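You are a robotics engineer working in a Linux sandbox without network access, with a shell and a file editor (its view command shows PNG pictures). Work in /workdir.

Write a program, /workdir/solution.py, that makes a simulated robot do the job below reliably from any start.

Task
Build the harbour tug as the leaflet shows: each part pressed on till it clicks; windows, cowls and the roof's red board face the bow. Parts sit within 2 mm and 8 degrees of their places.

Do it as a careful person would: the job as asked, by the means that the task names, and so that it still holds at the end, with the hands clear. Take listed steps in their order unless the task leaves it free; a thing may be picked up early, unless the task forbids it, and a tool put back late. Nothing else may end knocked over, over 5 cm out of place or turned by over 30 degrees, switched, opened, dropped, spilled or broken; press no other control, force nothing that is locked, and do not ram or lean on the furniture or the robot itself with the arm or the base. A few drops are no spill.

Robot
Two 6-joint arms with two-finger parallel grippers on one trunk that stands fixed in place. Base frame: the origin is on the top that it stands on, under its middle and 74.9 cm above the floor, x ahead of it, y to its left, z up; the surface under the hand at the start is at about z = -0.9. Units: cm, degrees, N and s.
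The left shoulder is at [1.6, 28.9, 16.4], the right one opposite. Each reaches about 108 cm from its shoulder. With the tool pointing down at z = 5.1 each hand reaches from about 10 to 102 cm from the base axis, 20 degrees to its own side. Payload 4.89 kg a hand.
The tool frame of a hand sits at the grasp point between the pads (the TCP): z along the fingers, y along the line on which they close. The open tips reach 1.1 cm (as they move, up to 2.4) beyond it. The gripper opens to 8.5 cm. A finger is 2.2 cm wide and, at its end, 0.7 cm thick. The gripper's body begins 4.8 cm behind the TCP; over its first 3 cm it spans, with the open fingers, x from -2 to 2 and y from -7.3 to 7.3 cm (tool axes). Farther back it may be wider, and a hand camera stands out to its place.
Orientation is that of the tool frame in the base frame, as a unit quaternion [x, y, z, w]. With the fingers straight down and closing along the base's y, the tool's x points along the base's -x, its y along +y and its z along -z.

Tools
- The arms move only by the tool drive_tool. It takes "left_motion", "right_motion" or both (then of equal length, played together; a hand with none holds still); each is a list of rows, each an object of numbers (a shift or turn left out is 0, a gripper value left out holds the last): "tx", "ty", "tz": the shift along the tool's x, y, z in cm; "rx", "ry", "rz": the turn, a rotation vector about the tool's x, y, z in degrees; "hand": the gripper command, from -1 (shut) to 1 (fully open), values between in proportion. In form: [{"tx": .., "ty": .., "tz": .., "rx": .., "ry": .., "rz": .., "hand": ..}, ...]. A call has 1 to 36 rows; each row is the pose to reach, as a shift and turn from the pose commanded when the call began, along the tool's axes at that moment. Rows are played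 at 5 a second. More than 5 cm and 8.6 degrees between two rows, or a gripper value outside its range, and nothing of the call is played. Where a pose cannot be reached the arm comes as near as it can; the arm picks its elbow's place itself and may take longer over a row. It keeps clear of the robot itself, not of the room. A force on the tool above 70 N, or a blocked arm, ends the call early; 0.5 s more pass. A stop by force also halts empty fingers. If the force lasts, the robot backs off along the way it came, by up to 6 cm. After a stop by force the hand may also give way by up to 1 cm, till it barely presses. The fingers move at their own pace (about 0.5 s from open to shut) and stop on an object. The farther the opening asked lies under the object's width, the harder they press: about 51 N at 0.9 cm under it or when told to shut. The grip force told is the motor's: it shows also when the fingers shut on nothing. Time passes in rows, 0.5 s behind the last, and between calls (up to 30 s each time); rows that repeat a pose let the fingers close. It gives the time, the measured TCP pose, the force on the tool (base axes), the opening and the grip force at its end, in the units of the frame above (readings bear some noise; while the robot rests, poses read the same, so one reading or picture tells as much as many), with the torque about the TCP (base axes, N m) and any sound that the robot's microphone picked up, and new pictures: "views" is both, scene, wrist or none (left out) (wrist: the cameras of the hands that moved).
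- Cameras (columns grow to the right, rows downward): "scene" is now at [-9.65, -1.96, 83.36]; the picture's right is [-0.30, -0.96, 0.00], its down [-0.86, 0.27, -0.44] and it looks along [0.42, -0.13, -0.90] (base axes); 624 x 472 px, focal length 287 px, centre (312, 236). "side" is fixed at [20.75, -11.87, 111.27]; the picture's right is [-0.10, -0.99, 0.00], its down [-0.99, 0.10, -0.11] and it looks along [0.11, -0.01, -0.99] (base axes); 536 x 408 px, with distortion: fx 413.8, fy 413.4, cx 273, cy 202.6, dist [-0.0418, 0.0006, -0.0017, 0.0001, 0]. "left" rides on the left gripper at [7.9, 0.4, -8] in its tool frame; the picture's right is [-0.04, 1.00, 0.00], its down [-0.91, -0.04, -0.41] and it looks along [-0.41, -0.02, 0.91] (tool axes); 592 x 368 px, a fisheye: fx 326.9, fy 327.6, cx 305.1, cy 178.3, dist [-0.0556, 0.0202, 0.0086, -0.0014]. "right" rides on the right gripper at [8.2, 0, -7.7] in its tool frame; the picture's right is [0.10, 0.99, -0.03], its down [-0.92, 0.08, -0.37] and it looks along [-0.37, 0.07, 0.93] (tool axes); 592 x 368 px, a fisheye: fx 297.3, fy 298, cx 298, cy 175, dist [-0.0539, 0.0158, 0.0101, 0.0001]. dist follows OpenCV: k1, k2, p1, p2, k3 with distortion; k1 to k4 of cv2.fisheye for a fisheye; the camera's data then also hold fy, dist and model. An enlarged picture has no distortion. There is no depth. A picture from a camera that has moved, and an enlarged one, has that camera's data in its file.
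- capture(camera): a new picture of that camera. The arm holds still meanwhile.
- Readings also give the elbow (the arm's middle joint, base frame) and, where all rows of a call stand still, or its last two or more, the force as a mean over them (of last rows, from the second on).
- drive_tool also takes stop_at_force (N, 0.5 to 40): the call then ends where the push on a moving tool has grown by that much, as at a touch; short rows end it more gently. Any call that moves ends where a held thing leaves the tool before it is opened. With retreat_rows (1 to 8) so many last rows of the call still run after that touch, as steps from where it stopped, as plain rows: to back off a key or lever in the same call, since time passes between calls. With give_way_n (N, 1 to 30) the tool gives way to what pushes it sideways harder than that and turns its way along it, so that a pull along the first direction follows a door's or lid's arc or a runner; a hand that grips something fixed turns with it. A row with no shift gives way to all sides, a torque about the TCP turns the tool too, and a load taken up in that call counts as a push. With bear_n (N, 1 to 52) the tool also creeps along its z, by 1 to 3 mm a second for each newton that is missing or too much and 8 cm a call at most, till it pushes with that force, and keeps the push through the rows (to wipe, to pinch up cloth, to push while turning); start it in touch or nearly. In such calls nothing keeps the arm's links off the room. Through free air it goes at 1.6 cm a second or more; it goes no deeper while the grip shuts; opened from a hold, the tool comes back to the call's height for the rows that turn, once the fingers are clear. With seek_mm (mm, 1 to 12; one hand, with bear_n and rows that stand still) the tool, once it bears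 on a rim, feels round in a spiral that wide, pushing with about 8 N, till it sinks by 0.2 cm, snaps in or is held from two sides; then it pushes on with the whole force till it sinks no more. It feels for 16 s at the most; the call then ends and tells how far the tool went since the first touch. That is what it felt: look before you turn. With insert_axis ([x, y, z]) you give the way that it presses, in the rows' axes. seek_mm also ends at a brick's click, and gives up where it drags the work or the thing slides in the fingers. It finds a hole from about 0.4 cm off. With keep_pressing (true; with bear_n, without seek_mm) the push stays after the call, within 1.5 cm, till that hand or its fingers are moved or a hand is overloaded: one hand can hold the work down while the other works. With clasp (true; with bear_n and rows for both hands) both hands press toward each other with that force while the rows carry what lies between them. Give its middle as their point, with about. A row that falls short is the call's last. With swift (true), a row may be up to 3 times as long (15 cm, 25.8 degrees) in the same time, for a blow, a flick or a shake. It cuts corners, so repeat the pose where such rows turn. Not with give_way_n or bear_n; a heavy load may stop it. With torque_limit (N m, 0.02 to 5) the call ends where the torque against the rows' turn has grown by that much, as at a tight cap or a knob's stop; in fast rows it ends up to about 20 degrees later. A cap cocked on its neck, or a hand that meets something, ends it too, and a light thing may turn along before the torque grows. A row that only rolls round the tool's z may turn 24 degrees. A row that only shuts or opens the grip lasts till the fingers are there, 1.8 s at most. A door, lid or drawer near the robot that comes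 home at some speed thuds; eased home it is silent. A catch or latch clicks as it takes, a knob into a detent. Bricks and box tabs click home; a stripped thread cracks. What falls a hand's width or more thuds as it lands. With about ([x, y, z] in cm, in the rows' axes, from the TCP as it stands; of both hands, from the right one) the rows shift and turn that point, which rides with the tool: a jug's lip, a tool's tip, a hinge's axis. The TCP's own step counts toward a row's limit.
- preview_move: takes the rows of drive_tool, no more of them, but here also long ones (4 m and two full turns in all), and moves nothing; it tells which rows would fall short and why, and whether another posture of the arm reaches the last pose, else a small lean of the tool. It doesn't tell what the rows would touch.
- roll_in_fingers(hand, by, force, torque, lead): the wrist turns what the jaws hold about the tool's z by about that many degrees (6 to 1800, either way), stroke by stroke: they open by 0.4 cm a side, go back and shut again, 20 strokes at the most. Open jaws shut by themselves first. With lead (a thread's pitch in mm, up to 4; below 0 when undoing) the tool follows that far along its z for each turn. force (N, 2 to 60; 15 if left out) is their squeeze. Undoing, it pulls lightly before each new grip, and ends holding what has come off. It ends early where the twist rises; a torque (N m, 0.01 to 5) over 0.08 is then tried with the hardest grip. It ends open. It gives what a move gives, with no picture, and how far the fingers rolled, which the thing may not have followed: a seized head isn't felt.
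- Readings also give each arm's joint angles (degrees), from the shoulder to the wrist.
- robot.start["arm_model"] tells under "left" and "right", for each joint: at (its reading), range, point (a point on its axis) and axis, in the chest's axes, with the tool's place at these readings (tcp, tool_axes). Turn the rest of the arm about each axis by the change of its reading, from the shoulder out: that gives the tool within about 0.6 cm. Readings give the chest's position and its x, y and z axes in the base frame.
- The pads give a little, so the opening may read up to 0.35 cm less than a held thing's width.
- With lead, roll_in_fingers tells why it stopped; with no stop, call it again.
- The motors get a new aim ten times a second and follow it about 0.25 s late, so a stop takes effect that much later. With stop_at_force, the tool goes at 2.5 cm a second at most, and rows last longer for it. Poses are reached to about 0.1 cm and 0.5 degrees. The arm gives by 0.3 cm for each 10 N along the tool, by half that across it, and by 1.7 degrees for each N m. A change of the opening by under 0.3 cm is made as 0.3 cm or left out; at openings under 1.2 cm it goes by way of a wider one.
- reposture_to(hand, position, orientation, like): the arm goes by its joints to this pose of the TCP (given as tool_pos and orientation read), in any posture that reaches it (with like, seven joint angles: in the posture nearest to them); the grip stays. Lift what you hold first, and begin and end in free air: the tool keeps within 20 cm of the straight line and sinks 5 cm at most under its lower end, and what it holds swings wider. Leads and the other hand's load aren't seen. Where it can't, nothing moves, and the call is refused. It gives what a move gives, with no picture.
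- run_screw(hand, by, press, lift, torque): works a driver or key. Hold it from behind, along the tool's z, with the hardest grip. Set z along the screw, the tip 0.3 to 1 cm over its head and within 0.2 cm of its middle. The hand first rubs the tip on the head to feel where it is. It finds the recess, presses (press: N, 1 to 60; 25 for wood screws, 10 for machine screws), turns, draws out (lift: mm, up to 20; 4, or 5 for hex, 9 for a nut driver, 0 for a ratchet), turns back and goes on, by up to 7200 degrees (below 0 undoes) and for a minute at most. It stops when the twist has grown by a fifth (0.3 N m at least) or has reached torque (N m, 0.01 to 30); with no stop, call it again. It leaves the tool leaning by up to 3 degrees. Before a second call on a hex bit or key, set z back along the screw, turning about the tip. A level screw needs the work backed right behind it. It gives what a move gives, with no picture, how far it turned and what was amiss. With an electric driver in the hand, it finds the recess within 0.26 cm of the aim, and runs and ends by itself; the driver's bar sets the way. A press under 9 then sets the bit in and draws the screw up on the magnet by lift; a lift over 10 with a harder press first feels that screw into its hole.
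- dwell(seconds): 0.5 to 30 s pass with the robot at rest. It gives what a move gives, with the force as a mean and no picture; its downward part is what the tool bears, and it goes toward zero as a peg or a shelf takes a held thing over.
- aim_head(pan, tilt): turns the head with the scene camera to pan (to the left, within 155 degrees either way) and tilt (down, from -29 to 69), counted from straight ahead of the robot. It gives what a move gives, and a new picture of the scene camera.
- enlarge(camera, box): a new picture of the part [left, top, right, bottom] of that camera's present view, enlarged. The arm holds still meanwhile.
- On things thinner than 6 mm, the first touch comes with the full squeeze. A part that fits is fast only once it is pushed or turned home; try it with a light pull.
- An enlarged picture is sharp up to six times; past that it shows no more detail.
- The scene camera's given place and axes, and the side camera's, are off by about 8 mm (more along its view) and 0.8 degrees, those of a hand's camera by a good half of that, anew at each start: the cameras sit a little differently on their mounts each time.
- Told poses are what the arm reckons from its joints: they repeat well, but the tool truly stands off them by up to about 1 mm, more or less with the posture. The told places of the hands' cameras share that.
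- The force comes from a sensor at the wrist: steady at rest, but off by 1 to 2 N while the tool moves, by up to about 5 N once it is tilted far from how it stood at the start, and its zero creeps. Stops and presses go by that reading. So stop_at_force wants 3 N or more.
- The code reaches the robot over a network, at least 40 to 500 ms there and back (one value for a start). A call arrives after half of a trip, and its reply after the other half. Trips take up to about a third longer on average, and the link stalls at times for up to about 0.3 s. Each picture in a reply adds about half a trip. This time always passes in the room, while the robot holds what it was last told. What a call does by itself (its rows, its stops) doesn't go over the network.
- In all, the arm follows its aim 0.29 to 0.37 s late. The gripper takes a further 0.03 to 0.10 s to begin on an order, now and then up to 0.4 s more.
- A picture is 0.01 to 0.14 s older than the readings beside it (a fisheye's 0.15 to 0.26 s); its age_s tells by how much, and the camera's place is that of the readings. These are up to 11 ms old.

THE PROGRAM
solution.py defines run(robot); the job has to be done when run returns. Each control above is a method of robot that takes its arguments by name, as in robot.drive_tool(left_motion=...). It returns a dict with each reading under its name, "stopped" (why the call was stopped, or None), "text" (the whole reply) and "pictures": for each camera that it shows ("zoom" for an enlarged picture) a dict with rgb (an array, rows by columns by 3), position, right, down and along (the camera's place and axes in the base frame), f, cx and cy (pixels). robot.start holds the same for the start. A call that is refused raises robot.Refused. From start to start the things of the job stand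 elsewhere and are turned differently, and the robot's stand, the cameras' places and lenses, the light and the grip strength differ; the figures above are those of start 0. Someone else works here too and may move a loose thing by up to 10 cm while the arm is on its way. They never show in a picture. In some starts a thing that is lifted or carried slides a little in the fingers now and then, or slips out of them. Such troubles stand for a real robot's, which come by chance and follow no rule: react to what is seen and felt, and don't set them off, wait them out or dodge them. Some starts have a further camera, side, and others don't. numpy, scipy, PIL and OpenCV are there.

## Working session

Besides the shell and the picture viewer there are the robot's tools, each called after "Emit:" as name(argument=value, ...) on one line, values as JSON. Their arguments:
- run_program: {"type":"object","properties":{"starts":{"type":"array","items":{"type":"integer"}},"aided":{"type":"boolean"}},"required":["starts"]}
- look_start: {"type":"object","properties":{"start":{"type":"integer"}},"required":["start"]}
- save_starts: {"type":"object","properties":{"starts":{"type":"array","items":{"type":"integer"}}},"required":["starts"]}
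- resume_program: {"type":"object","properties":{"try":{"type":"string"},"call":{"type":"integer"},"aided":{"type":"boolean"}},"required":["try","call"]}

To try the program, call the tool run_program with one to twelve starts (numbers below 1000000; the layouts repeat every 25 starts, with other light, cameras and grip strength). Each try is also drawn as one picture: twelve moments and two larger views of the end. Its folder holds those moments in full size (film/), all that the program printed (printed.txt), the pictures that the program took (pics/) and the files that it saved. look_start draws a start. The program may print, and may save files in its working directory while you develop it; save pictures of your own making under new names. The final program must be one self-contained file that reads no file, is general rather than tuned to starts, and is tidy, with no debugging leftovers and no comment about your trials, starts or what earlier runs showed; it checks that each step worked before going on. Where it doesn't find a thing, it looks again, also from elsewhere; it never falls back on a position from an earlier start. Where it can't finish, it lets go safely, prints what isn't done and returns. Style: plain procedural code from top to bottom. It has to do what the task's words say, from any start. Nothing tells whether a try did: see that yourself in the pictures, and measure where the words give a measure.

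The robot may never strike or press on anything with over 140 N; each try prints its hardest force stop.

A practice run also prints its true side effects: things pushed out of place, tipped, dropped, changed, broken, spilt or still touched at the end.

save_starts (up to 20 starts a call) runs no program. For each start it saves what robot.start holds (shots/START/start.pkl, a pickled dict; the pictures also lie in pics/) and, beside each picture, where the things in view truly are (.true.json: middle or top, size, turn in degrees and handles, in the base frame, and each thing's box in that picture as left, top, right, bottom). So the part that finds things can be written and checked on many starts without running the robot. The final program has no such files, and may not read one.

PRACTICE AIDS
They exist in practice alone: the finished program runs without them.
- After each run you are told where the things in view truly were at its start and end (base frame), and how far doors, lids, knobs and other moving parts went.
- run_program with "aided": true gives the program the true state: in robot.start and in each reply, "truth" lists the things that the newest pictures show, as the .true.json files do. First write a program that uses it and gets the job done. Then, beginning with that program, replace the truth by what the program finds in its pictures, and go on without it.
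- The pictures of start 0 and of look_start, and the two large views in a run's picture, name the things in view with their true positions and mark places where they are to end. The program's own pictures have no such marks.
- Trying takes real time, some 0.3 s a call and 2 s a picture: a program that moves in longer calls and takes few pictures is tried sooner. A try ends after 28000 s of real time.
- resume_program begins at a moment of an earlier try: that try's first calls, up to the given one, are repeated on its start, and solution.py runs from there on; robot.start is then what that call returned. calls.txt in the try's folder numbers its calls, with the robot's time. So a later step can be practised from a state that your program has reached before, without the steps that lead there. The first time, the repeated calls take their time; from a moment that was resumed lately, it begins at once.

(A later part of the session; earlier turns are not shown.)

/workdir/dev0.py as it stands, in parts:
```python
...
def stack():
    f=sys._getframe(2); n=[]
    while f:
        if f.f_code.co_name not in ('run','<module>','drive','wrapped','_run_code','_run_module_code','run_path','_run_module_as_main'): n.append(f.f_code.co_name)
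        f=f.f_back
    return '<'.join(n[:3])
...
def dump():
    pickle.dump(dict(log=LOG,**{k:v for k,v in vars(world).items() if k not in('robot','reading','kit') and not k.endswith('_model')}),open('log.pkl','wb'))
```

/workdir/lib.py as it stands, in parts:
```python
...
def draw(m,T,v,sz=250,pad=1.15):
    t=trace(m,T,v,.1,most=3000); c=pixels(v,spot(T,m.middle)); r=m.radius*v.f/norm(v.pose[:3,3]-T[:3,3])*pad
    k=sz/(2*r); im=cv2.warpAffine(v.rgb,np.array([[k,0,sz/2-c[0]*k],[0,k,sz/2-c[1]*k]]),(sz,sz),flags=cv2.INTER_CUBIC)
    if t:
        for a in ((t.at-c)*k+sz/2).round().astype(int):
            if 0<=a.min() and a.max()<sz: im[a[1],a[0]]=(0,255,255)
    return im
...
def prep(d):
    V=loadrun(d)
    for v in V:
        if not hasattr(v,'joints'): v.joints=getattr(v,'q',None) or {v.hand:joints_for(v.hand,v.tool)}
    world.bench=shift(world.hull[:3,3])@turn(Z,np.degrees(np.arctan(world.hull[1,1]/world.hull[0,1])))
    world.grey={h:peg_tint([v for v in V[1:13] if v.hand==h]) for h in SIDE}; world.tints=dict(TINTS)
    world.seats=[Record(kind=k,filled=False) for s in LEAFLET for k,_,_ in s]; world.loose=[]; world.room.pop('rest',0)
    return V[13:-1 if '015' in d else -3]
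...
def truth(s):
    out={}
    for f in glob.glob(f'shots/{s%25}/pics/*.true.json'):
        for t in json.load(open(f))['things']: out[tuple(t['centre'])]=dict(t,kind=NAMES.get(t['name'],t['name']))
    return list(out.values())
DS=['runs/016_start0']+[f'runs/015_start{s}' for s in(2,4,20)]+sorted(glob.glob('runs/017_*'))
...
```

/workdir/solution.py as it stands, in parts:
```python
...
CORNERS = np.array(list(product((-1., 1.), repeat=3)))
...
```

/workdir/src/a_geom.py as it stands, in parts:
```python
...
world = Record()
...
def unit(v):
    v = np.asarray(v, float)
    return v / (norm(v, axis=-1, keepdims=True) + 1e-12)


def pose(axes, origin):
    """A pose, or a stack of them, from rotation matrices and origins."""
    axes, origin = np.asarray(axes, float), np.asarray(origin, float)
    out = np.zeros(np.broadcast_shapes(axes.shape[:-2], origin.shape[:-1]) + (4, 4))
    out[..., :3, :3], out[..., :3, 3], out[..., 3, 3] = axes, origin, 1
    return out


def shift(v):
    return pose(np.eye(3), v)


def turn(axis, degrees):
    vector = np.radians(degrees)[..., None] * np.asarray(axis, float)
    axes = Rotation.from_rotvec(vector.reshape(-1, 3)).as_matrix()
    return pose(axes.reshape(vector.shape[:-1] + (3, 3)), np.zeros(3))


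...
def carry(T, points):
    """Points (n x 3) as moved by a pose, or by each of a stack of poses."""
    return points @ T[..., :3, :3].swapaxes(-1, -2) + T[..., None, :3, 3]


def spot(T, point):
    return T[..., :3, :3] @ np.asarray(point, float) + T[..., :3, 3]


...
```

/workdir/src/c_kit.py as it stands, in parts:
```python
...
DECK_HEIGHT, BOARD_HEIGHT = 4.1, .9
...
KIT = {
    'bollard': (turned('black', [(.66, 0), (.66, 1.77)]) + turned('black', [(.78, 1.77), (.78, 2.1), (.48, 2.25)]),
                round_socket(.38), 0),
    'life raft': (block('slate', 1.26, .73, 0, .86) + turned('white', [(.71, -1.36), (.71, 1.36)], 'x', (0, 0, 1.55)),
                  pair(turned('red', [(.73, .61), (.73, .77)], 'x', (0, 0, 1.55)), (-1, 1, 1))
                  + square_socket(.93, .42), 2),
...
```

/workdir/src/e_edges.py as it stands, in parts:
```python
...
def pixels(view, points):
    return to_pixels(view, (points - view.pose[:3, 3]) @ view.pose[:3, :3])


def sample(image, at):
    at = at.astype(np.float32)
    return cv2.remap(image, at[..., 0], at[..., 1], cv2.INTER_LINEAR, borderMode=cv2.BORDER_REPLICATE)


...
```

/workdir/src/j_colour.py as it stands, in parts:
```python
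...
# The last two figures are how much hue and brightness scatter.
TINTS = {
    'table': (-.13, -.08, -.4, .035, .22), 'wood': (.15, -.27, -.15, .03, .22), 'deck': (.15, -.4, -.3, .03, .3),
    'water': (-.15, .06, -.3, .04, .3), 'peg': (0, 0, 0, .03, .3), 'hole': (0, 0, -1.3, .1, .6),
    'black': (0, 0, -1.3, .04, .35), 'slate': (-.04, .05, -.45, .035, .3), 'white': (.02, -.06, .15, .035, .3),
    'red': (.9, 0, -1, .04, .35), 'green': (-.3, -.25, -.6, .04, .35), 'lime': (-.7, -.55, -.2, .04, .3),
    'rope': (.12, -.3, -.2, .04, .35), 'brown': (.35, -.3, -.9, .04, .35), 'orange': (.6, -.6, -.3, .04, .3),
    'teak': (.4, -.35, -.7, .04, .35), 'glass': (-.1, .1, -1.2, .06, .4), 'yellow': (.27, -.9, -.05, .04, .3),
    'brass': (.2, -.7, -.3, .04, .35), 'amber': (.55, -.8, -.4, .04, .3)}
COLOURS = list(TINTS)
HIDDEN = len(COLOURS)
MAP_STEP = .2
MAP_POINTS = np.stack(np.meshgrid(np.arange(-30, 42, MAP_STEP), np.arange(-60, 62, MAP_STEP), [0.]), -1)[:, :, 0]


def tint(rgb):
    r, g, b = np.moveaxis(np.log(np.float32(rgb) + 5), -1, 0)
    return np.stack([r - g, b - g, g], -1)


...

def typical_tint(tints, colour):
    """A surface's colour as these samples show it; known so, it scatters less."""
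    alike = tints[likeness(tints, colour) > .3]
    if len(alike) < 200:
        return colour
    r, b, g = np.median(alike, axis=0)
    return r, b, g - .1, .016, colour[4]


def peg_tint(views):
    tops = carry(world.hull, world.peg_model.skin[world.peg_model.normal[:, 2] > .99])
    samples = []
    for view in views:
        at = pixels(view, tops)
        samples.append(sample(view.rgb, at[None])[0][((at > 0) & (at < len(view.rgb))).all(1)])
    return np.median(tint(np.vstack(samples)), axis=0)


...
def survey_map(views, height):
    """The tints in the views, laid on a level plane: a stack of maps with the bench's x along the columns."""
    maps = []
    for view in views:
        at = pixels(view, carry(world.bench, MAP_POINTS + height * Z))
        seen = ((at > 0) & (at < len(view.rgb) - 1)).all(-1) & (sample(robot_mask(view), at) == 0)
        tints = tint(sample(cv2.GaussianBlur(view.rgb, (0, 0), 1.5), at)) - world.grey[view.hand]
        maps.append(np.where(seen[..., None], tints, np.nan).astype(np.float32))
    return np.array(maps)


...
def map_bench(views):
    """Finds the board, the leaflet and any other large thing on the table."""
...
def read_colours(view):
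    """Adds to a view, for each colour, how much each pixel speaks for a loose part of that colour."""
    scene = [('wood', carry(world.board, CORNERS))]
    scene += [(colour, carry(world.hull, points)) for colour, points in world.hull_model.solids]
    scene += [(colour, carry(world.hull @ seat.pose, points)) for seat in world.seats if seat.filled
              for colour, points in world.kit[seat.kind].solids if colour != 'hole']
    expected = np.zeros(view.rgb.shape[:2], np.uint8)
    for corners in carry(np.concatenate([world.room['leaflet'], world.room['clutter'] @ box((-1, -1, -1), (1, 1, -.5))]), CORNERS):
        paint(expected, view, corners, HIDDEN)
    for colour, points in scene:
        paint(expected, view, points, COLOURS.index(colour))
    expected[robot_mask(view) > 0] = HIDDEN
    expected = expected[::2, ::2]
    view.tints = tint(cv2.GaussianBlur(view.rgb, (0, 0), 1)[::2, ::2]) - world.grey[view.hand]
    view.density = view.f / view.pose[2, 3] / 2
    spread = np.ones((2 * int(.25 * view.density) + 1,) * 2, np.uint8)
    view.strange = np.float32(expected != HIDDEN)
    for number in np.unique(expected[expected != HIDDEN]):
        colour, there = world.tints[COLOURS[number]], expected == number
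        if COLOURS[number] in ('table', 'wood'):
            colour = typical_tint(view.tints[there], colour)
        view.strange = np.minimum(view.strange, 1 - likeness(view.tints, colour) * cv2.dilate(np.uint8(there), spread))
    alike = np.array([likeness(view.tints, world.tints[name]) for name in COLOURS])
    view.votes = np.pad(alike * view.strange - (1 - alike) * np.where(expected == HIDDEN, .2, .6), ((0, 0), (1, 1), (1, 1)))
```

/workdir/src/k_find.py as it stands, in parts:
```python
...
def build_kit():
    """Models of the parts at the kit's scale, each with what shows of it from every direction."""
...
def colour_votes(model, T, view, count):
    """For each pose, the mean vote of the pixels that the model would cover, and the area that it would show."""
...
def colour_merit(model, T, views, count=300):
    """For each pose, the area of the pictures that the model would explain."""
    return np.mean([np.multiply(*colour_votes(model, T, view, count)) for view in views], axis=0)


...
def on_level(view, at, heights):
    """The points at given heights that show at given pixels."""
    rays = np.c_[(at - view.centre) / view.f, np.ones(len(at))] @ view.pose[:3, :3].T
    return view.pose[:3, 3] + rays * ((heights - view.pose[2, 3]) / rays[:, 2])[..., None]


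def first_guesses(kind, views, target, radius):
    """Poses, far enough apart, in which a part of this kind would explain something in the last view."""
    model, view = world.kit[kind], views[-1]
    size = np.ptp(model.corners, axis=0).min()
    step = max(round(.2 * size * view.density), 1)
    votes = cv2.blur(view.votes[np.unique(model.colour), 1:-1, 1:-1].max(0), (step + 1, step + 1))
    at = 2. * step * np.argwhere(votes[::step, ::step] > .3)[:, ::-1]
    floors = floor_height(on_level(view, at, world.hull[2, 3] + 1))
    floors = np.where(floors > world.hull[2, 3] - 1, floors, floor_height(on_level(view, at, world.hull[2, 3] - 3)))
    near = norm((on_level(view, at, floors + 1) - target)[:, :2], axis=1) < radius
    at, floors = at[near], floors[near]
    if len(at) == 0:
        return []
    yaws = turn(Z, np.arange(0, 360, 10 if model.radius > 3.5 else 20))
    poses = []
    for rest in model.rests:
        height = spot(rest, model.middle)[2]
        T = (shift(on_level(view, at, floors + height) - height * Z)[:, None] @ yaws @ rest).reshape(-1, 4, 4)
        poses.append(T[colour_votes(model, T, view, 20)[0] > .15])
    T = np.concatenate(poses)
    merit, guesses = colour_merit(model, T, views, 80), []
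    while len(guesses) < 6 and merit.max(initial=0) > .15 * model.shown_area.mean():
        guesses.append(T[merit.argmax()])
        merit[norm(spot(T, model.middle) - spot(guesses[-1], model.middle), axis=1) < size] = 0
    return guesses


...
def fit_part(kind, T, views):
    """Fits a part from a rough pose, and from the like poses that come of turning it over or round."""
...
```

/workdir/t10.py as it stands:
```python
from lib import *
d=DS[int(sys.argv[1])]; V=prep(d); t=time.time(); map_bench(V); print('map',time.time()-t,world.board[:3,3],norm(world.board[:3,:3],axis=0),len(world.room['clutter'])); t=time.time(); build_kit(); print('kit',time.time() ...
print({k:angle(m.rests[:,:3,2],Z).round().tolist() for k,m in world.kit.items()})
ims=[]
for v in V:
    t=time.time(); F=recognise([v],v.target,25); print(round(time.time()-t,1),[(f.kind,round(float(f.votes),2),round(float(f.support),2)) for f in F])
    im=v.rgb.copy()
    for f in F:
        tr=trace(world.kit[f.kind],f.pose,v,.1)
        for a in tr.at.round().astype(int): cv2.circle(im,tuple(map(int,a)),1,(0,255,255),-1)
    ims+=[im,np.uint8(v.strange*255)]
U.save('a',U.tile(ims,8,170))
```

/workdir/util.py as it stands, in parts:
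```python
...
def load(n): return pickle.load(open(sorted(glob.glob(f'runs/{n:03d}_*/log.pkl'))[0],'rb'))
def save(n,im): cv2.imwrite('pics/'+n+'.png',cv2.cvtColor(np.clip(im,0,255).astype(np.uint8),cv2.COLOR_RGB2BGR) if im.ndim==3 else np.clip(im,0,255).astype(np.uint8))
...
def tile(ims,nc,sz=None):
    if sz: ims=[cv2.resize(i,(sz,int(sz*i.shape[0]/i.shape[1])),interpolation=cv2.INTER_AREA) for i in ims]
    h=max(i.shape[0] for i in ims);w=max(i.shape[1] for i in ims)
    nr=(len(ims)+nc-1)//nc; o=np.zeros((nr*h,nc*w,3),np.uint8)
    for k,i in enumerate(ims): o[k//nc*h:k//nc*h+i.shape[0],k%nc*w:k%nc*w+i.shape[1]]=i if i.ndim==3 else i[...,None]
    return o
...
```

```bash
cd /workdir && python - <<'E'
s=open('src/k_find.py').read()
old=s[s.index("    yaws = turn(Z, np.arange(0, 360, 10"):s.index("    merit, guesses = colour_merit(model, T, views, 80), []")]
new='''    poses, votes = [], []
    for rest, yaw in product(model.rests, range(0, 360, 10 if model.radius > 3.5 else 20)):
        height = spot(rest, model.middle)[2]
        T = shift(on_level(view, at, floors + height) - height * Z) @ (turn(Z, yaw) @ rest)
        vote = colour_votes(model, T, view, 20)[0]
        best = np.argsort(-vote)[:120]
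        poses.append(T[best])
        votes.append(vote[best])
    T = np.concatenate(poses)[np.argsort(-np.concatenate(votes))[:3000]]
'''
s=s.replace(old,new)
open('src/k_find.py','w').write(s)
E
export OMP_NUM_THREADS=1; rm -f pics/a.png; python -u t10.py 7 2>&1 | tail -16
```

```text
kit 1.1447482109069824
{'bollard': [86.0, 0.0, 180.0, 153.0], 'life raft': [90.0, 90.0, 0.0, 84.0, 84.0], 'windlass': [104.0, 104.0, 0.0, 180.0, 90.0, 90.0], 'hatch': [0.0, 155.0, 155.0, 180.0, 90.0, 90.0, 90.0, 90.0], 'winch': [0.0, 101.0, 101.0, 180.0, 90.0, 90.0], 'lifeboat': [76.0, 76.0, 171.0, 171.0, 0.0], 'deckhouse': [0.0, 180.0, 90.0, 90.0], 'cowl': [90.0, 91.0, 0.0], 'red light': [89.0, 0.0, 180.0], 'green light': [89.0, 0.0, 180.0], 'wheelhouse': [0.0, 180.0, 90.0, 90.0, 90.0, 90.0], 'smokestack': [90.0, 0.0, 180.0], 'roof': [0.0, 180.0, 90.0, 90.0, 90.0, 90.0], 'crown': [0.0, 180.0, 90.0], 'beacon': [90.0, 0.0, 180.0], 'mast': [93.0, 93.0, 78.0, 78.0, 0.0]}
3.1 [('beacon', 0.3, 0.65)]
1.7 [('roof', 0.68, 0.7), ('wheelhouse', 0.53, 0.87), ('beacon', 0.57, 0.66)]
2.2 [('roof', 0.67, 0.72)]
8.9 [('life raft', 0.64, 0.53), ('crown', 0.67, 0.61), ('bollard', 0.47, 0.53), ('beacon', 0.35, 0.5), ('bollard', 0.29, 0.46)]
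1.3 [('hatch', 0.62, 0.71), ('beacon', 0.64, 0.66), ('bollard', 0.52, 0.57), ('bollard', 0.52, 0.55)]
1.0 []
0.5 []
2.5 [('hatch', 0.68, 0.65)]
2.3 [('deckhouse', 0.47, 0.5), ('life raft', 0.53, 0.58)]
0.7 [('lifeboat', 0.8, 0.91), ('cowl', 0.54, 0.82), ('bollard', 0.58, 0.54)]
1.3 [('crown', 0.69, 0.98), ('mast', 0.96, 0.73), ('cowl', 0.59, 0.88), ('cowl', 0.45, 0.84), ('life raft', 0.49, 0.6), ('green light', 0.67, 0.76), ('crown', 0.3, 0.81)]
2.2 [('crown', 0.71, 0.98)]
2.7 [('life raft', 0.6, 0.73), ('cowl', 0.46, 0.86), ('green light', 0.65, 0.77), ('green light', 0.99, 0.56)]
0.6 [('lifeboat', 0.51, 0.84), ('smokestack', 0.36, 0.72)]
```

View /workdir/pics/a.png

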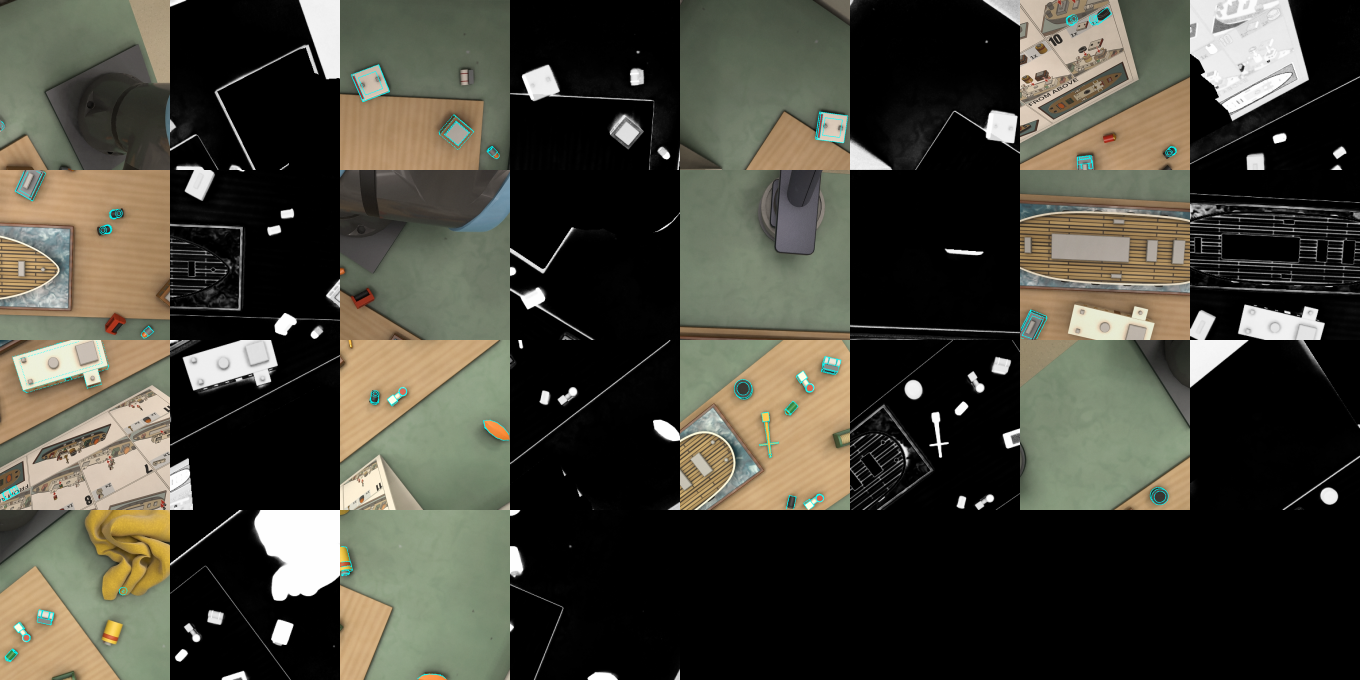

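```bash
cd /workdir && export OMP_NUM_THREADS=1; python - <<'E'
from lib import *
k=pickle.load(open('kitfit.pkl','rb')); print(type(k), list(k)[:30] if isinstance(k,dict) else len(k))
x=k[list(k)[0]] if isinstance(k,dict) else k[0]; print(x)
print(truth(0)[:2]); print(DS)
E
```

```text
<class 'tuple'> 2
{'light': "turned('red', [(0.66, 0), (0.66, 1.83)]) + turned('brass', [(0.69, 1.83), (0.69, 1.98), (0.19, 2.33)])\n + turned('hole', [(0.38, -.005), (0.38, .05)])"}
[{'name': 'deckhouse', 'centre': [45.8, -10.0, 1.6], 'size': [14.7, 9.8, 3.3], 'yaw': 90.0, 'tilt': 0, 'foot_top_z': [0.0, 3.3], 'box': [66, -81, 214, 32], 'kind': 'deckhouse'}, {'name': 'towing winch', 'centre': [44.0, 1.2, 1.5], 'size': [2.7, 4.5, 3.0], 'yaw': -19.0, 'tilt': 0, 'foot_top_z': [0.0, 3.0], 'box': [199, -76, 256, -34], 'kind': 'winch'}]
['runs/016_start0', 'runs/015_start2', 'runs/015_start4', 'runs/015_start20', 'runs/017_start26', 'runs/017_start28', 'runs/017_start30', 'runs/017_start31', 'runs/017_start32', 'runs/017_start33', 'runs/017_start34', 'runs/017_start35']
```

```bash
cd /workdir && export OMP_NUM_THREADS=1; cat > t12.py <<'E'
from lib import *
import collections
S=collections.defaultdict(list); FITS=[]
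for di in range(int(sys.argv[1]),12,2):
    d=DS[di]; V=prep(d); map_bench(V); build_kit(); tr=truth(int(d.split('start')[1]))
    for n in COLOURS[4:]: world.tints[n]=(*TINTS[n][:3],.1,.5)
    for vi,v in enumerate(V):
        read_colours(v)
        items=[(t['kind'],np.array(t['centre']),2.5) for t in tr if norm(np.array(t['centre'])[:2]-v.target[:2])<14 and t['kind'] in KIT]+[(k,v.target,14) for k in('cowl','red light','green light')]
        for kind,c,r in items:
            G=first_guesses(kind,[v],c,r)
            for T in G[:1 if r<3 else 3]:
                F=fit_part(kind,T,[v])
                if F and F[0].support>.7 and F[0].votes>.45:
                    f=F[0]; m=world.kit[kind]
                    if r>3 and min(norm(np.array(t['centre'])[:2]-f.middle[:2])-max(t['size'])/2 for t in tr if t['kind']!=kind)<.5: continue
                    side=(spot(inv(f.pose),v.pose[:3,3])@DIRECTIONS.T).argmax(); k=m.shown[side]
                    at=pixels(v,carry(f.pose,m.skin[k])); ok=((at>0)&(at<590)).all(1)
                    t=tint(sample(v.rgb,at[None])[0])-world.grey[v.hand]
                    for col in np.unique(m.colour[k]):
                        s=ok&(m.colour[k]==col)
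                        if s.sum()>12: S[COLOURS[col],kind].append((di,*np.median(t[s],axis=0),*np.median(np.abs(t[s]-np.median(t[s],axis=0)),axis=0)))
pickle.dump(dict(S),open(f'tints{sys.argv[1]}.pkl','wb'))
E
(python t12.py 0 & python t12.py 1; wait); cat > t13.py <<'E'
from lib import *
A=[pickle.load(open(f'tints{k}.pkl','rb')) for k in(0,1)]
for key in sorted(set(A[0])|set(A[1])):
    x=np.array(A[0].get(key,[])+A[1].get(key,[]))[:,1:]; m=np.median(x,axis=0)
    print(key,len(x),m[:3].round(2),'between',(1.5*np.median(np.abs(x-m),axis=0))[:3].round(2),'within',(1.5*m[3:]).round(2))
E
python t13.py
```

```text
('amber', 'beacon') 3 [ 0.58 -1.22 -0.51] between [0.   0.17 0.03] within [0.04 0.34 0.14]
('black', 'bollard') 23 [ 0.01  0.   -1.25] between [0.02 0.01 0.18] within [0.03 0.04 0.33]
('black', 'crown') 11 [ 0.01  0.   -1.05] between [0.01 0.01 0.14] within [0.02 0.02 0.2 ]
('black', 'hatch') 4 [-0.01  0.03 -0.66] between [0.   0.01 0.06] within [0.02 0.01 0.13]
('black', 'windlass') 7 [ 0.05  0.02 -1.54] between [0.05 0.   0.13] within [0.06 0.04 0.46]
('brass', 'green light') 12 [ 0.24 -0.86 -0.72] between [0.07 0.23 0.19] within [0.09 0.23 0.15]
('brass', 'mast') 5 [ 0.23 -0.59 -0.59] between [0.12 0.12 0.18] within [0.07 0.2  0.24]
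('brass', 'red light') 6 [ 0.28 -0.66 -0.67] between [0.09 0.23 0.23] within [0.05 0.18 0.1 ]
('brown', 'lifeboat') 2 [ 0.5  -0.57 -0.48] between [0.01 0.08 0.28] within [0.03 0.03 0.26]
('green', 'winch') 4 [-0.2  -0.25 -0.83] between [0.01 0.01 0.14] within [0.08 0.11 0.25]
('hole', 'bollard') 1 [-0.05 -0.04 -1.76] between [0. 0. 0.] within [0.05 0.05 0.28]
('hole', 'cowl') 1 [ 0.03 -0.09 -0.15] between [0. 0. 0.] within [0.02 0.01 0.06]
('hole', 'life raft') 4 [ 0.   -0.01 -1.24] between [0.01 0.02 0.31] within [0.02 0.03 0.08]
('hole', 'red light') 1 [ 1.08 -0.17 -1.48] between [0. 0. 0.] within [0.15 0.05 0.33]
('hole', 'smokestack') 3 [ 0.32 -0.9  -0.78] between [0.02 0.14 0.14] within [0.04 0.24 0.12]
('hole', 'windlass') 4 [ 0.75 -0.08 -1.58] between [0.09 0.18 0.42] within [0.07 0.05 0.19]
('lime', 'green light') 10 [-0.73 -0.58 -0.37] between [0.1  0.19 0.02] within [0.23 0.1  0.19]
('orange', 'lifeboat') 13 [ 0.6  -0.59 -0.38] between [0.06 0.11 0.12] within [0.05 0.13 0.08]
('peg', 'deckhouse') 14 [ 0.   -0.01  0.06] between [0.01 0.   0.1 ] within [0.01 0.01 0.02]
('peg', 'hatch') 4 [ 0.   -0.01 -0.06] between [0.   0.01 0.11] within [0.01 0.01 0.1 ]
('peg', 'roof') 1 [-0.   -0.02 -0.29] between [0. 0. 0.] within [0.01 0.01 0.16]
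('peg', 'smokestack') 13 [ 0.01 -0.04 -0.45] between [0.02 0.02 0.28] within [0.03 0.03 0.2 ]
('peg', 'wheelhouse') 11 [ 0.   -0.01 -0.19] between [0.   0.01 0.11] within [0.01 0.01 0.02]
('red', 'cowl') 22 [ 0.72 -0.13 -0.71] between [0.08 0.11 0.12] within [0.03 0.02 0.02]
('red', 'life raft') 20 [ 0.4  -0.06 -0.65] between [0.06 0.04 0.1 ] within [0.13 0.02 0.27]
('red', 'red light') 4 [ 1.22  0.14 -1.29] between [0.11 0.11 0.22] within [0.31 0.09 0.3 ]
('red', 'roof') 11 [ 0.81 -0.   -0.93] between [0.09 0.16 0.17] within [0.07 0.03 0.07]
('red', 'smokestack') 16 [ 0.86 -0.16 -0.99] between [0.14 0.17 0.08] within [0.14 0.1  0.23]
('red', 'windlass') 7 [ 0.84 -0.15 -0.95] between [0.05 0.15 0.05] within [0.05 0.03 0.08]
('rope', 'winch') 4 [ 0.12 -0.32 -0.28] between [0.01 0.04 0.05] within [0.01 0.02 0.14]
('slate', 'beacon') 3 [-0.03  0.03 -0.56] between [0.02 0.01 0.04] within [0.02 0.02 0.17]
('slate', 'hatch') 4 [-0.03  0.02 -0.27] between [0.   0.02 0.07] within [0.02 0.02 0.08]
('slate', 'life raft') 20 [-0.04  0.04 -0.32] between [0.01 0.01 0.18] within [0.01 0.01 0.02]
('teak', 'wheelhouse') 11 [ 0.36 -0.26 -0.77] between [0.07 0.09 0.17] within [0.04 0.04 0.13]
('white', 'cowl') 25 [ 0.04 -0.06  0.19] between [0.01 0.01 0.14] within [0.01 0.02 0.06]
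('white', 'deckhouse') 14 [ 0.02 -0.06  0.32] between [0.04 0.01 0.12] within [0.01 0.01 0.03]
('white', 'life raft') 20 [ 0.03 -0.03  0.13] between [0.01 0.01 0.19] within [0.01 0.01 0.15]
('white', 'roof') 11 [ 0.02 -0.03  0.17] between [0.01 0.01 0.05] within [0.01 0.01 0.03]
('yellow', 'mast') 8 [ 0.22 -0.75 -0.09] between [0.04 0.19 0.15] within [0.02 0.08 0.1 ]
('yellow', 'smokestack') 16 [ 0.25 -0.85 -0.21] between [0.06 0.11 0.12] within [0.02 0.18 0.14]
```

```bash
cd /workdir && export OMP_NUM_THREADS=1; python - <<'E'
s=open('src/j_colour.py').read()
old=s[s.index("TINTS = {"):s.index("COLOURS = list")]
new='''TINTS = {
    'table': (-.13, -.08, -.4, .035, .22), 'wood': (.15, -.27, -.15, .03, .22), 'deck': (.15, -.4, -.4, .03, .35),
    'water': (-.15, .06, -.3, .04, .3), 'peg': (0, -.01, -.15, .03, .3), 'hole': (.2, -.2, -1.1, .4, .5),
    'black': (.01, 0, -1.2, .04, .38), 'slate': (-.04, .03, -.42, .03, .3), 'white': (.03, -.05, .12, .035, .3),
    'red': (.85, -.07, -.95, .05, .35), 'green': (-.22, -.25, -.8, .05, .35), 'lime': (-.7, -.55, -.35, .05, .3),
    'rope': (.12, -.32, -.28, .04, .35), 'brown': (.35, -.3, -.9, .04, .35), 'orange': (.6, -.6, -.38, .05, .3),
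    'teak': (.36, -.28, -.77, .05, .35), 'glass': (-.1, .1, -1.2, .06, .4), 'yellow': (.25, -.85, -.2, .05, .3),
    'brass': (.25, -.7, -.62, .05, .35), 'amber': (.55, -1, -.5, .06, .3)}
'''
open('src/j_colour.py','w').write(s.replace(old,new))
E
cat > t14.py <<'E'
from lib import *
d=DS[7]; V=prep(d); map_bench(V); build_kit(); ims=[]
for vi,kind in ((4,'windlass'),(3,'red light'),(12,'smokestack'),(4,'bollard'),(4,'hatch'),(8,'deckhouse'),(1,'beacon')):
    v=V[vi]; read_colours(v); G=first_guesses(kind,[v],v.target,25); m=world.kit[kind]
    print(kind,[(spot(T,m.middle).round(1).tolist(),colour_votes(m,T[None],v,300)[0].round(2)) for T in G][:3])
    if G:
        F=fit_part(kind,G[0],[v]); print('   ',[(round(f.votes,2),round(f.support,2)) for f in F]); ims+=[draw(m,G[0],v,190,1.4)]+[draw(m,f.pose,v,190,1.4) for f in F[:1]]
U.save('a',U.tile(ims,6))
E
rm -f pics/a.png; python t14.py
```

```text
windlass []
red light [([46.8, -21.8, 0.8], array([0.26])), ([65.4, -18.4, 0.3], array([0.32])), ([56.1, -26.9, 0.3], array([0.42]))]
    [(np.float64(0.28), np.float64(0.69)), (np.float64(0.24), np.float64(0.35))]
smokestack [([26.5, 59.1, 1.4], array([0.74])), ([32.7, 55.2, 1.4], array([0.82])), ([32.6, 51.8, 1.4], array([0.81]))]
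    [(np.float64(0.77), np.float64(0.13)), (np.float64(0.72), np.float64(0.11))]
bollard [([39.7, -30.2, 1.3], array([0.62])), ([36.8, -28.0, 1.3], array([0.53])), ([43.1, -16.1, 1.3], array([0.41]))]
    [(np.float64(0.54), np.float64(0.54)), (np.float64(0.53), np.float64(0.5))]
hatch [([43.8, -15.5, 1.0], array([0.59])), ([42.0, -15.6, 1.0], array([0.24])), ([45.6, -15.8, 1.0], array([0.33]))]
    [(np.float64(0.61), np.float64(0.71)), (np.float64(0.6), np.float64(0.28))]
deckhouse [([43.2, -0.8, 1.7], array([0.34])), ([39.9, -1.6, 1.7], array([0.3])), ([40.8, 2.8, 1.7], array([0.27]))]
    [(np.float64(0.42), np.float64(0.46)), (np.float64(0.34), np.float64(0.34))]
beacon [([19.1, -37.3, -0.1], array([0.45])), ([26.9, -40.6, 1.2], array([0.6])), ([25.7, -41.3, 1.2], array([0.59]))]
    [(np.float64(0.53), np.float64(0.66)), (np.float64(0.52), np.float64(0.67))]
```

View /workdir/pics/a.png

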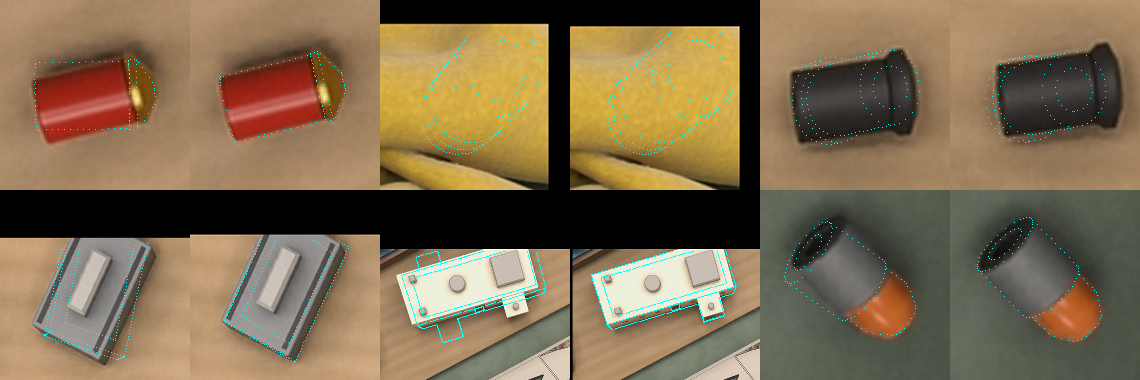

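```bash
cd /workdir && export OMP_NUM_THREADS=1; python - <<'E'
s=open('src/j_colour.py').read()
old=s[s.index("def tint(rgb):"):s.index("def typical_tint")]
new='''def tint(rgb, hand):
    rgb = np.float32(rgb / world.grey[hand] + .03)
    hue = np.log(rgb[..., ::2] / rgb[..., 1:2])
    return np.concatenate([hue / np.sqrt(1 + 2 * np.square(hue).sum(-1, keepdims=True)), np.log(rgb.mean(-1, keepdims=True))], -1)


def likeness(tints, colour):
    """How well tints match a colour, from 0 to 1. Strong colours scatter more."""
    hue, strength = unit(colour[:2]), norm(colour[:2])
    axes = np.array([(*hue, 0), (-hue[1], hue[0], 0), Z]).T / (colour[3] + .08 * strength, colour[3] + .05 * strength, colour[4])
    distance = np.square((tints - np.float32(colour[:3])) @ np.float32(axes)).sum(-1)
    return 1 / (1 + np.square(distance / 8))


'''
s=s.replace(old,new)
s=s.replace("def peg_tint(views):","def peg_grey(views):").replace("return np.median(tint(np.vstack(samples)), axis=0)","return np.median(np.vstack(samples), axis=0)")
s=s.replace("tint(sample(cv2.GaussianBlur(view.rgb, (0, 0), 1.5), at)) - world.grey[view.hand]","tint(sample(cv2.GaussianBlur(view.rgb, (0, 0), 1.5), at), view.hand)")
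s=s.replace("tint(cv2.GaussianBlur(view.rgb, (0, 0), 1)[::2, ::2]) - world.grey[view.hand]","tint(cv2.GaussianBlur(view.rgb, (0, 0), 1)[::2, ::2], view.hand)")
s=s.replace("np.arange(-60, 62, MAP_STEP)","np.arange(-60, 72, MAP_STEP)")
import numpy as np,re
exec(s[s.index("TINTS = {"):s.index("COLOURS = list")])
o={}
for k,(r,b,g,s1,s2) in TINTS.items():
    h=np.array([r,b]); h=h/np.sqrt(1+2*h@h); o[k]=(round(float(h[0]),2),round(float(h[1]),2),round(float(g+np.log((np.exp(r)+np.exp(b)+1)/3)),2),min(s1,.035) if k!='hole' else .25,s2)
o['hole']=(.1,-.1,-1.3,.25,.3)
s=s.replace(s[s.index("TINTS = {"):s.index("COLOURS = list")],"TINTS = %r\n"%o)
open('src/j_colour.py','w').write(s)
for f in('src/i_look.py','lib.py'): t=open(f).read().replace('peg_tint','peg_grey'); open(f,'w').write(t)
t=open('t12.py').read().replace("tint(sample(v.rgb,at[None])[0])-world.grey[v.hand]","tint(sample(v.rgb,at[None])[0],v.hand)").replace("world.tints[n]=(*TINTS[n][:3],.1,.5)","world.tints[n]=(*TINTS[n][:3],.05,.35) if n!='hole' else TINTS[n]").replace("support>.7","support>.62"); open('t12.py','w').write(t)
E
(python t12.py 0 & python t12.py 1; wait); python t13.py
cat > t15.py <<'E'
from lib import *
ims=[]
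for d in DS:
    V=prep(d); map_bench(V); top=-DECK_HEIGHT*world.scale
    print(d,np.round(world.tints['wood'][:3],2),np.round(world.tints['table'][:3],2),world.grey['left'],world.grey['right'])
    S=[likeness(survey_map(V,h),(*world.tints[n][:3],.025,.3)) for n,h in(('wood',top),('table',top-.9))]
    im=np.uint8(np.nan_to_num(np.stack([np.fmax.reduce(S[0]),np.fmax.reduce(S[1]),np.fmin.reduce(S[0])],-1),nan=.3)*200)
    for B,c in((world.room['board'],(255,255,255)),(world.room['leaflet'][:1],(255,255,0)),(world.room['clutter'],(0,255,255))):
        for b in B: cv2.polylines(im,[cv2.convexHull(np.int32((carry(inv(world.bench)@b,CORNERS)-MAP_POINTS[0,0])[:,:2]/MAP_STEP))],True,c,2)
    ims.append(im)
U.save('a',U.tile(ims,6,200))
E
rm -f pics/a.png; python t15.py
```

```text
('amber', 'beacon') 9 [ 0.25 -0.58 -0.5 ] between [0.02 0.04 0.16] within [0.05 0.05 0.14]
('black', 'bollard') 21 [ 0.01  0.   -1.2 ] between [0.02 0.01 0.15] within [0.03 0.04 0.32]
('black', 'crown') 12 [ 0.01  0.   -1.03] between [0.01 0.01 0.16] within [0.02 0.03 0.21]
('black', 'hatch') 6 [-0.02  0.03 -0.63] between [0.01 0.01 0.09] within [0.01 0.01 0.14]
('black', 'windlass') 9 [ 0.04  0.   -1.42] between [0.02 0.01 0.36] within [0.06 0.03 0.38]
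('brass', 'green light') 14 [ 0.12 -0.53 -0.78] between [0.09 0.06 0.39] within [0.05 0.06 0.19]
('brass', 'mast') 4 [ 0.15 -0.43 -0.35] between [0.01 0.02 0.28] within [0.03 0.1  0.24]
('brass', 'red light') 10 [ 0.21 -0.51 -0.75] between [0.05 0.04 0.24] within [0.04 0.06 0.1 ]
('brown', 'lifeboat') 1 [ 0.36 -0.35 -0.09] between [0. 0. 0.] within [0.01 0.01 0.03]
('green', 'winch') 2 [-0.2  -0.24 -0.9 ] between [0.02 0.01 0.09] within [0.08 0.09 0.2 ]
('hole', 'bollard') 2 [-0.03 -0.04 -1.49] between [0.02 0.   0.38] within [0.03 0.02 0.21]
('hole', 'cowl') 2 [ 0.06 -0.14 -0.41] between [0.01 0.07 0.35] within [0.01 0.01 0.07]
('hole', 'life raft') 7 [-0.   -0.02 -1.19] between [0.01 0.05 0.32] within [0.03 0.03 0.07]
('hole', 'red light') 3 [ 0.59 -0.08 -0.67] between [0.   0.1  0.38] within [0.   0.02 0.03]
('hole', 'smokestack') 4 [ 0.19 -0.54 -1.04] between [0.03 0.05 0.41] within [0.02 0.05 0.11]
('hole', 'windlass') 5 [ 0.52 -0.02 -1.06] between [0.04 0.11 0.42] within [0.02 0.03 0.12]
('lime', 'green light') 14 [-0.45 -0.33 -0.76] between [0.04 0.07 0.07] within [0.07 0.03 0.17]
('orange', 'lifeboat') 13 [ 0.38 -0.39 -0.25] between [0.04 0.05 0.08] within [0.01 0.04 0.06]
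('peg', 'deckhouse') 24 [ 0.   -0.01  0.05] between [0.01 0.01 0.11] within [0.01 0.01 0.02]
('peg', 'hatch') 6 [ 0.   -0.01 -0.04] between [0.   0.01 0.14] within [0.01 0.01 0.1 ]
('peg', 'roof') 1 [ 0.01 -0.01 -0.49] between [0. 0. 0.] within [0.   0.01 0.16]
('peg', 'smokestack') 11 [ 0.01 -0.03 -0.41] between [0.01 0.01 0.21] within [0.03 0.03 0.19]
('peg', 'wheelhouse') 11 [ 0.   -0.01 -0.16] between [0.   0.01 0.13] within [0.01 0.01 0.02]
('red', 'cowl') 30 [ 0.49 -0.09 -0.36] between [0.02 0.1  0.1 ] within [0.01 0.01 0.01]
('red', 'life raft') 24 [ 0.38 -0.05 -0.52] between [0.05 0.04 0.17] within [0.08 0.02 0.22]
('red', 'red light') 10 [ 0.59 -0.03 -0.65] between [0.02 0.16 0.16] within [0.03 0.03 0.16]
('red', 'roof') 12 [ 0.52 -0.04 -0.56] between [0.04 0.1  0.11] within [0.02 0.02 0.03]
('red', 'smokestack') 16 [ 0.55 -0.09 -0.63] between [0.05 0.11 0.1 ] within [0.04 0.05 0.17]
('red', 'windlass') 9 [ 0.54 -0.08 -0.58] between [0.02 0.12 0.13] within [0.01 0.02 0.07]
('rope', 'winch') 2 [ 0.1  -0.31 -0.29] between [0.01 0.   0.01] within [0.01 0.02 0.16]
('slate', 'beacon') 9 [-0.05  0.05 -0.52] between [0.02 0.01 0.08] within [0.02 0.02 0.19]
('slate', 'hatch') 6 [-0.03  0.03 -0.24] between [0.01 0.01 0.11] within [0.01 0.01 0.08]
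('slate', 'life raft') 26 [-0.04  0.03 -0.3 ] between [0.01 0.01 0.17] within [0.01 0.01 0.03]
('teak', 'wheelhouse') 11 [ 0.3  -0.21 -0.67] between [0.07 0.09 0.19] within [0.02 0.03 0.11]
('white', 'cowl') 37 [ 0.04 -0.07  0.21] between [0.01 0.01 0.12] within [0.01 0.02 0.06]
('white', 'deckhouse') 24 [ 0.03 -0.06  0.29] between [0.03 0.01 0.09] within [0.01 0.01 0.03]
('white', 'life raft') 26 [ 0.03 -0.03  0.17] between [0.01 0.01 0.17] within [0.01 0.01 0.15]
('white', 'roof') 13 [ 0.03 -0.03  0.19] between [0.01 0.01 0.1 ] within [0.01 0.01 0.03]
('yellow', 'mast') 11 [ 0.14 -0.5  -0.21] between [0.03 0.05 0.17] within [0.01 0.02 0.1 ]
('yellow', 'smokestack') 16 [ 0.16 -0.53 -0.26] between [0.03 0.03 0.09] within [0.01 0.05 0.17]
runs/016_start0 [ 0.13 -0.23 -0.29] [-0.12 -0.08 -0.53] [174. 170. 175.] [184. 177. 175.]
runs/015_start2 [ 0.12 -0.25 -0.06] [-0.15 -0.06 -0.45] [153. 154. 161.] [158. 153. 159.]
runs/015_start4 [ 0.16 -0.24 -0.26] [-0.17 -0.03 -0.7 ] [164. 169. 158.] [164. 163. 152.]
runs/015_start20 [ 0.11 -0.25 -0.18] [-0.12 -0.1  -0.62] [207. 239. 222.] [175. 187. 166.]
runs/017_start26 [ 0.15 -0.22 -0.16] [-0.12 -0.06 -0.53] [186. 197. 191.] [175. 187. 181.]
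runs/017_start28 [ 0.14 -0.25  0.03] [-0.12 -0.07 -0.29] [148. 151. 159.] [131. 133. 144.]
runs/017_start30 [ 0.13 -0.19 -0.15] [-0.11 -0.09 -0.63] [160. 175. 181.] [166. 173. 166.]
runs/017_start31 [ 0.15 -0.22 -0.29] [-0.13 -0.11 -0.48] [200. 195. 182.] [180. 172. 164.]
runs/017_start32 [ 0.14 -0.2  -0.33] [-0.18 -0.05 -0.74] [166. 165. 170.] [173. 175. 183.]
runs/017_start33 [ 0.11 -0.27 -0.15] [-0.1  -0.09 -0.52] [168. 169. 171.] [182. 177. 176.]
runs/017_start34 [ 0.15 -0.3  -0.17] [-0.12 -0.12 -0.33] [168. 160. 161.] [160. 150. 149.]
runs/017_start35 [ 0.14 -0.25 -0.25] [-0.13 -0.04 -0.53] [204. 181. 166.] [181. 169. 158.]
```

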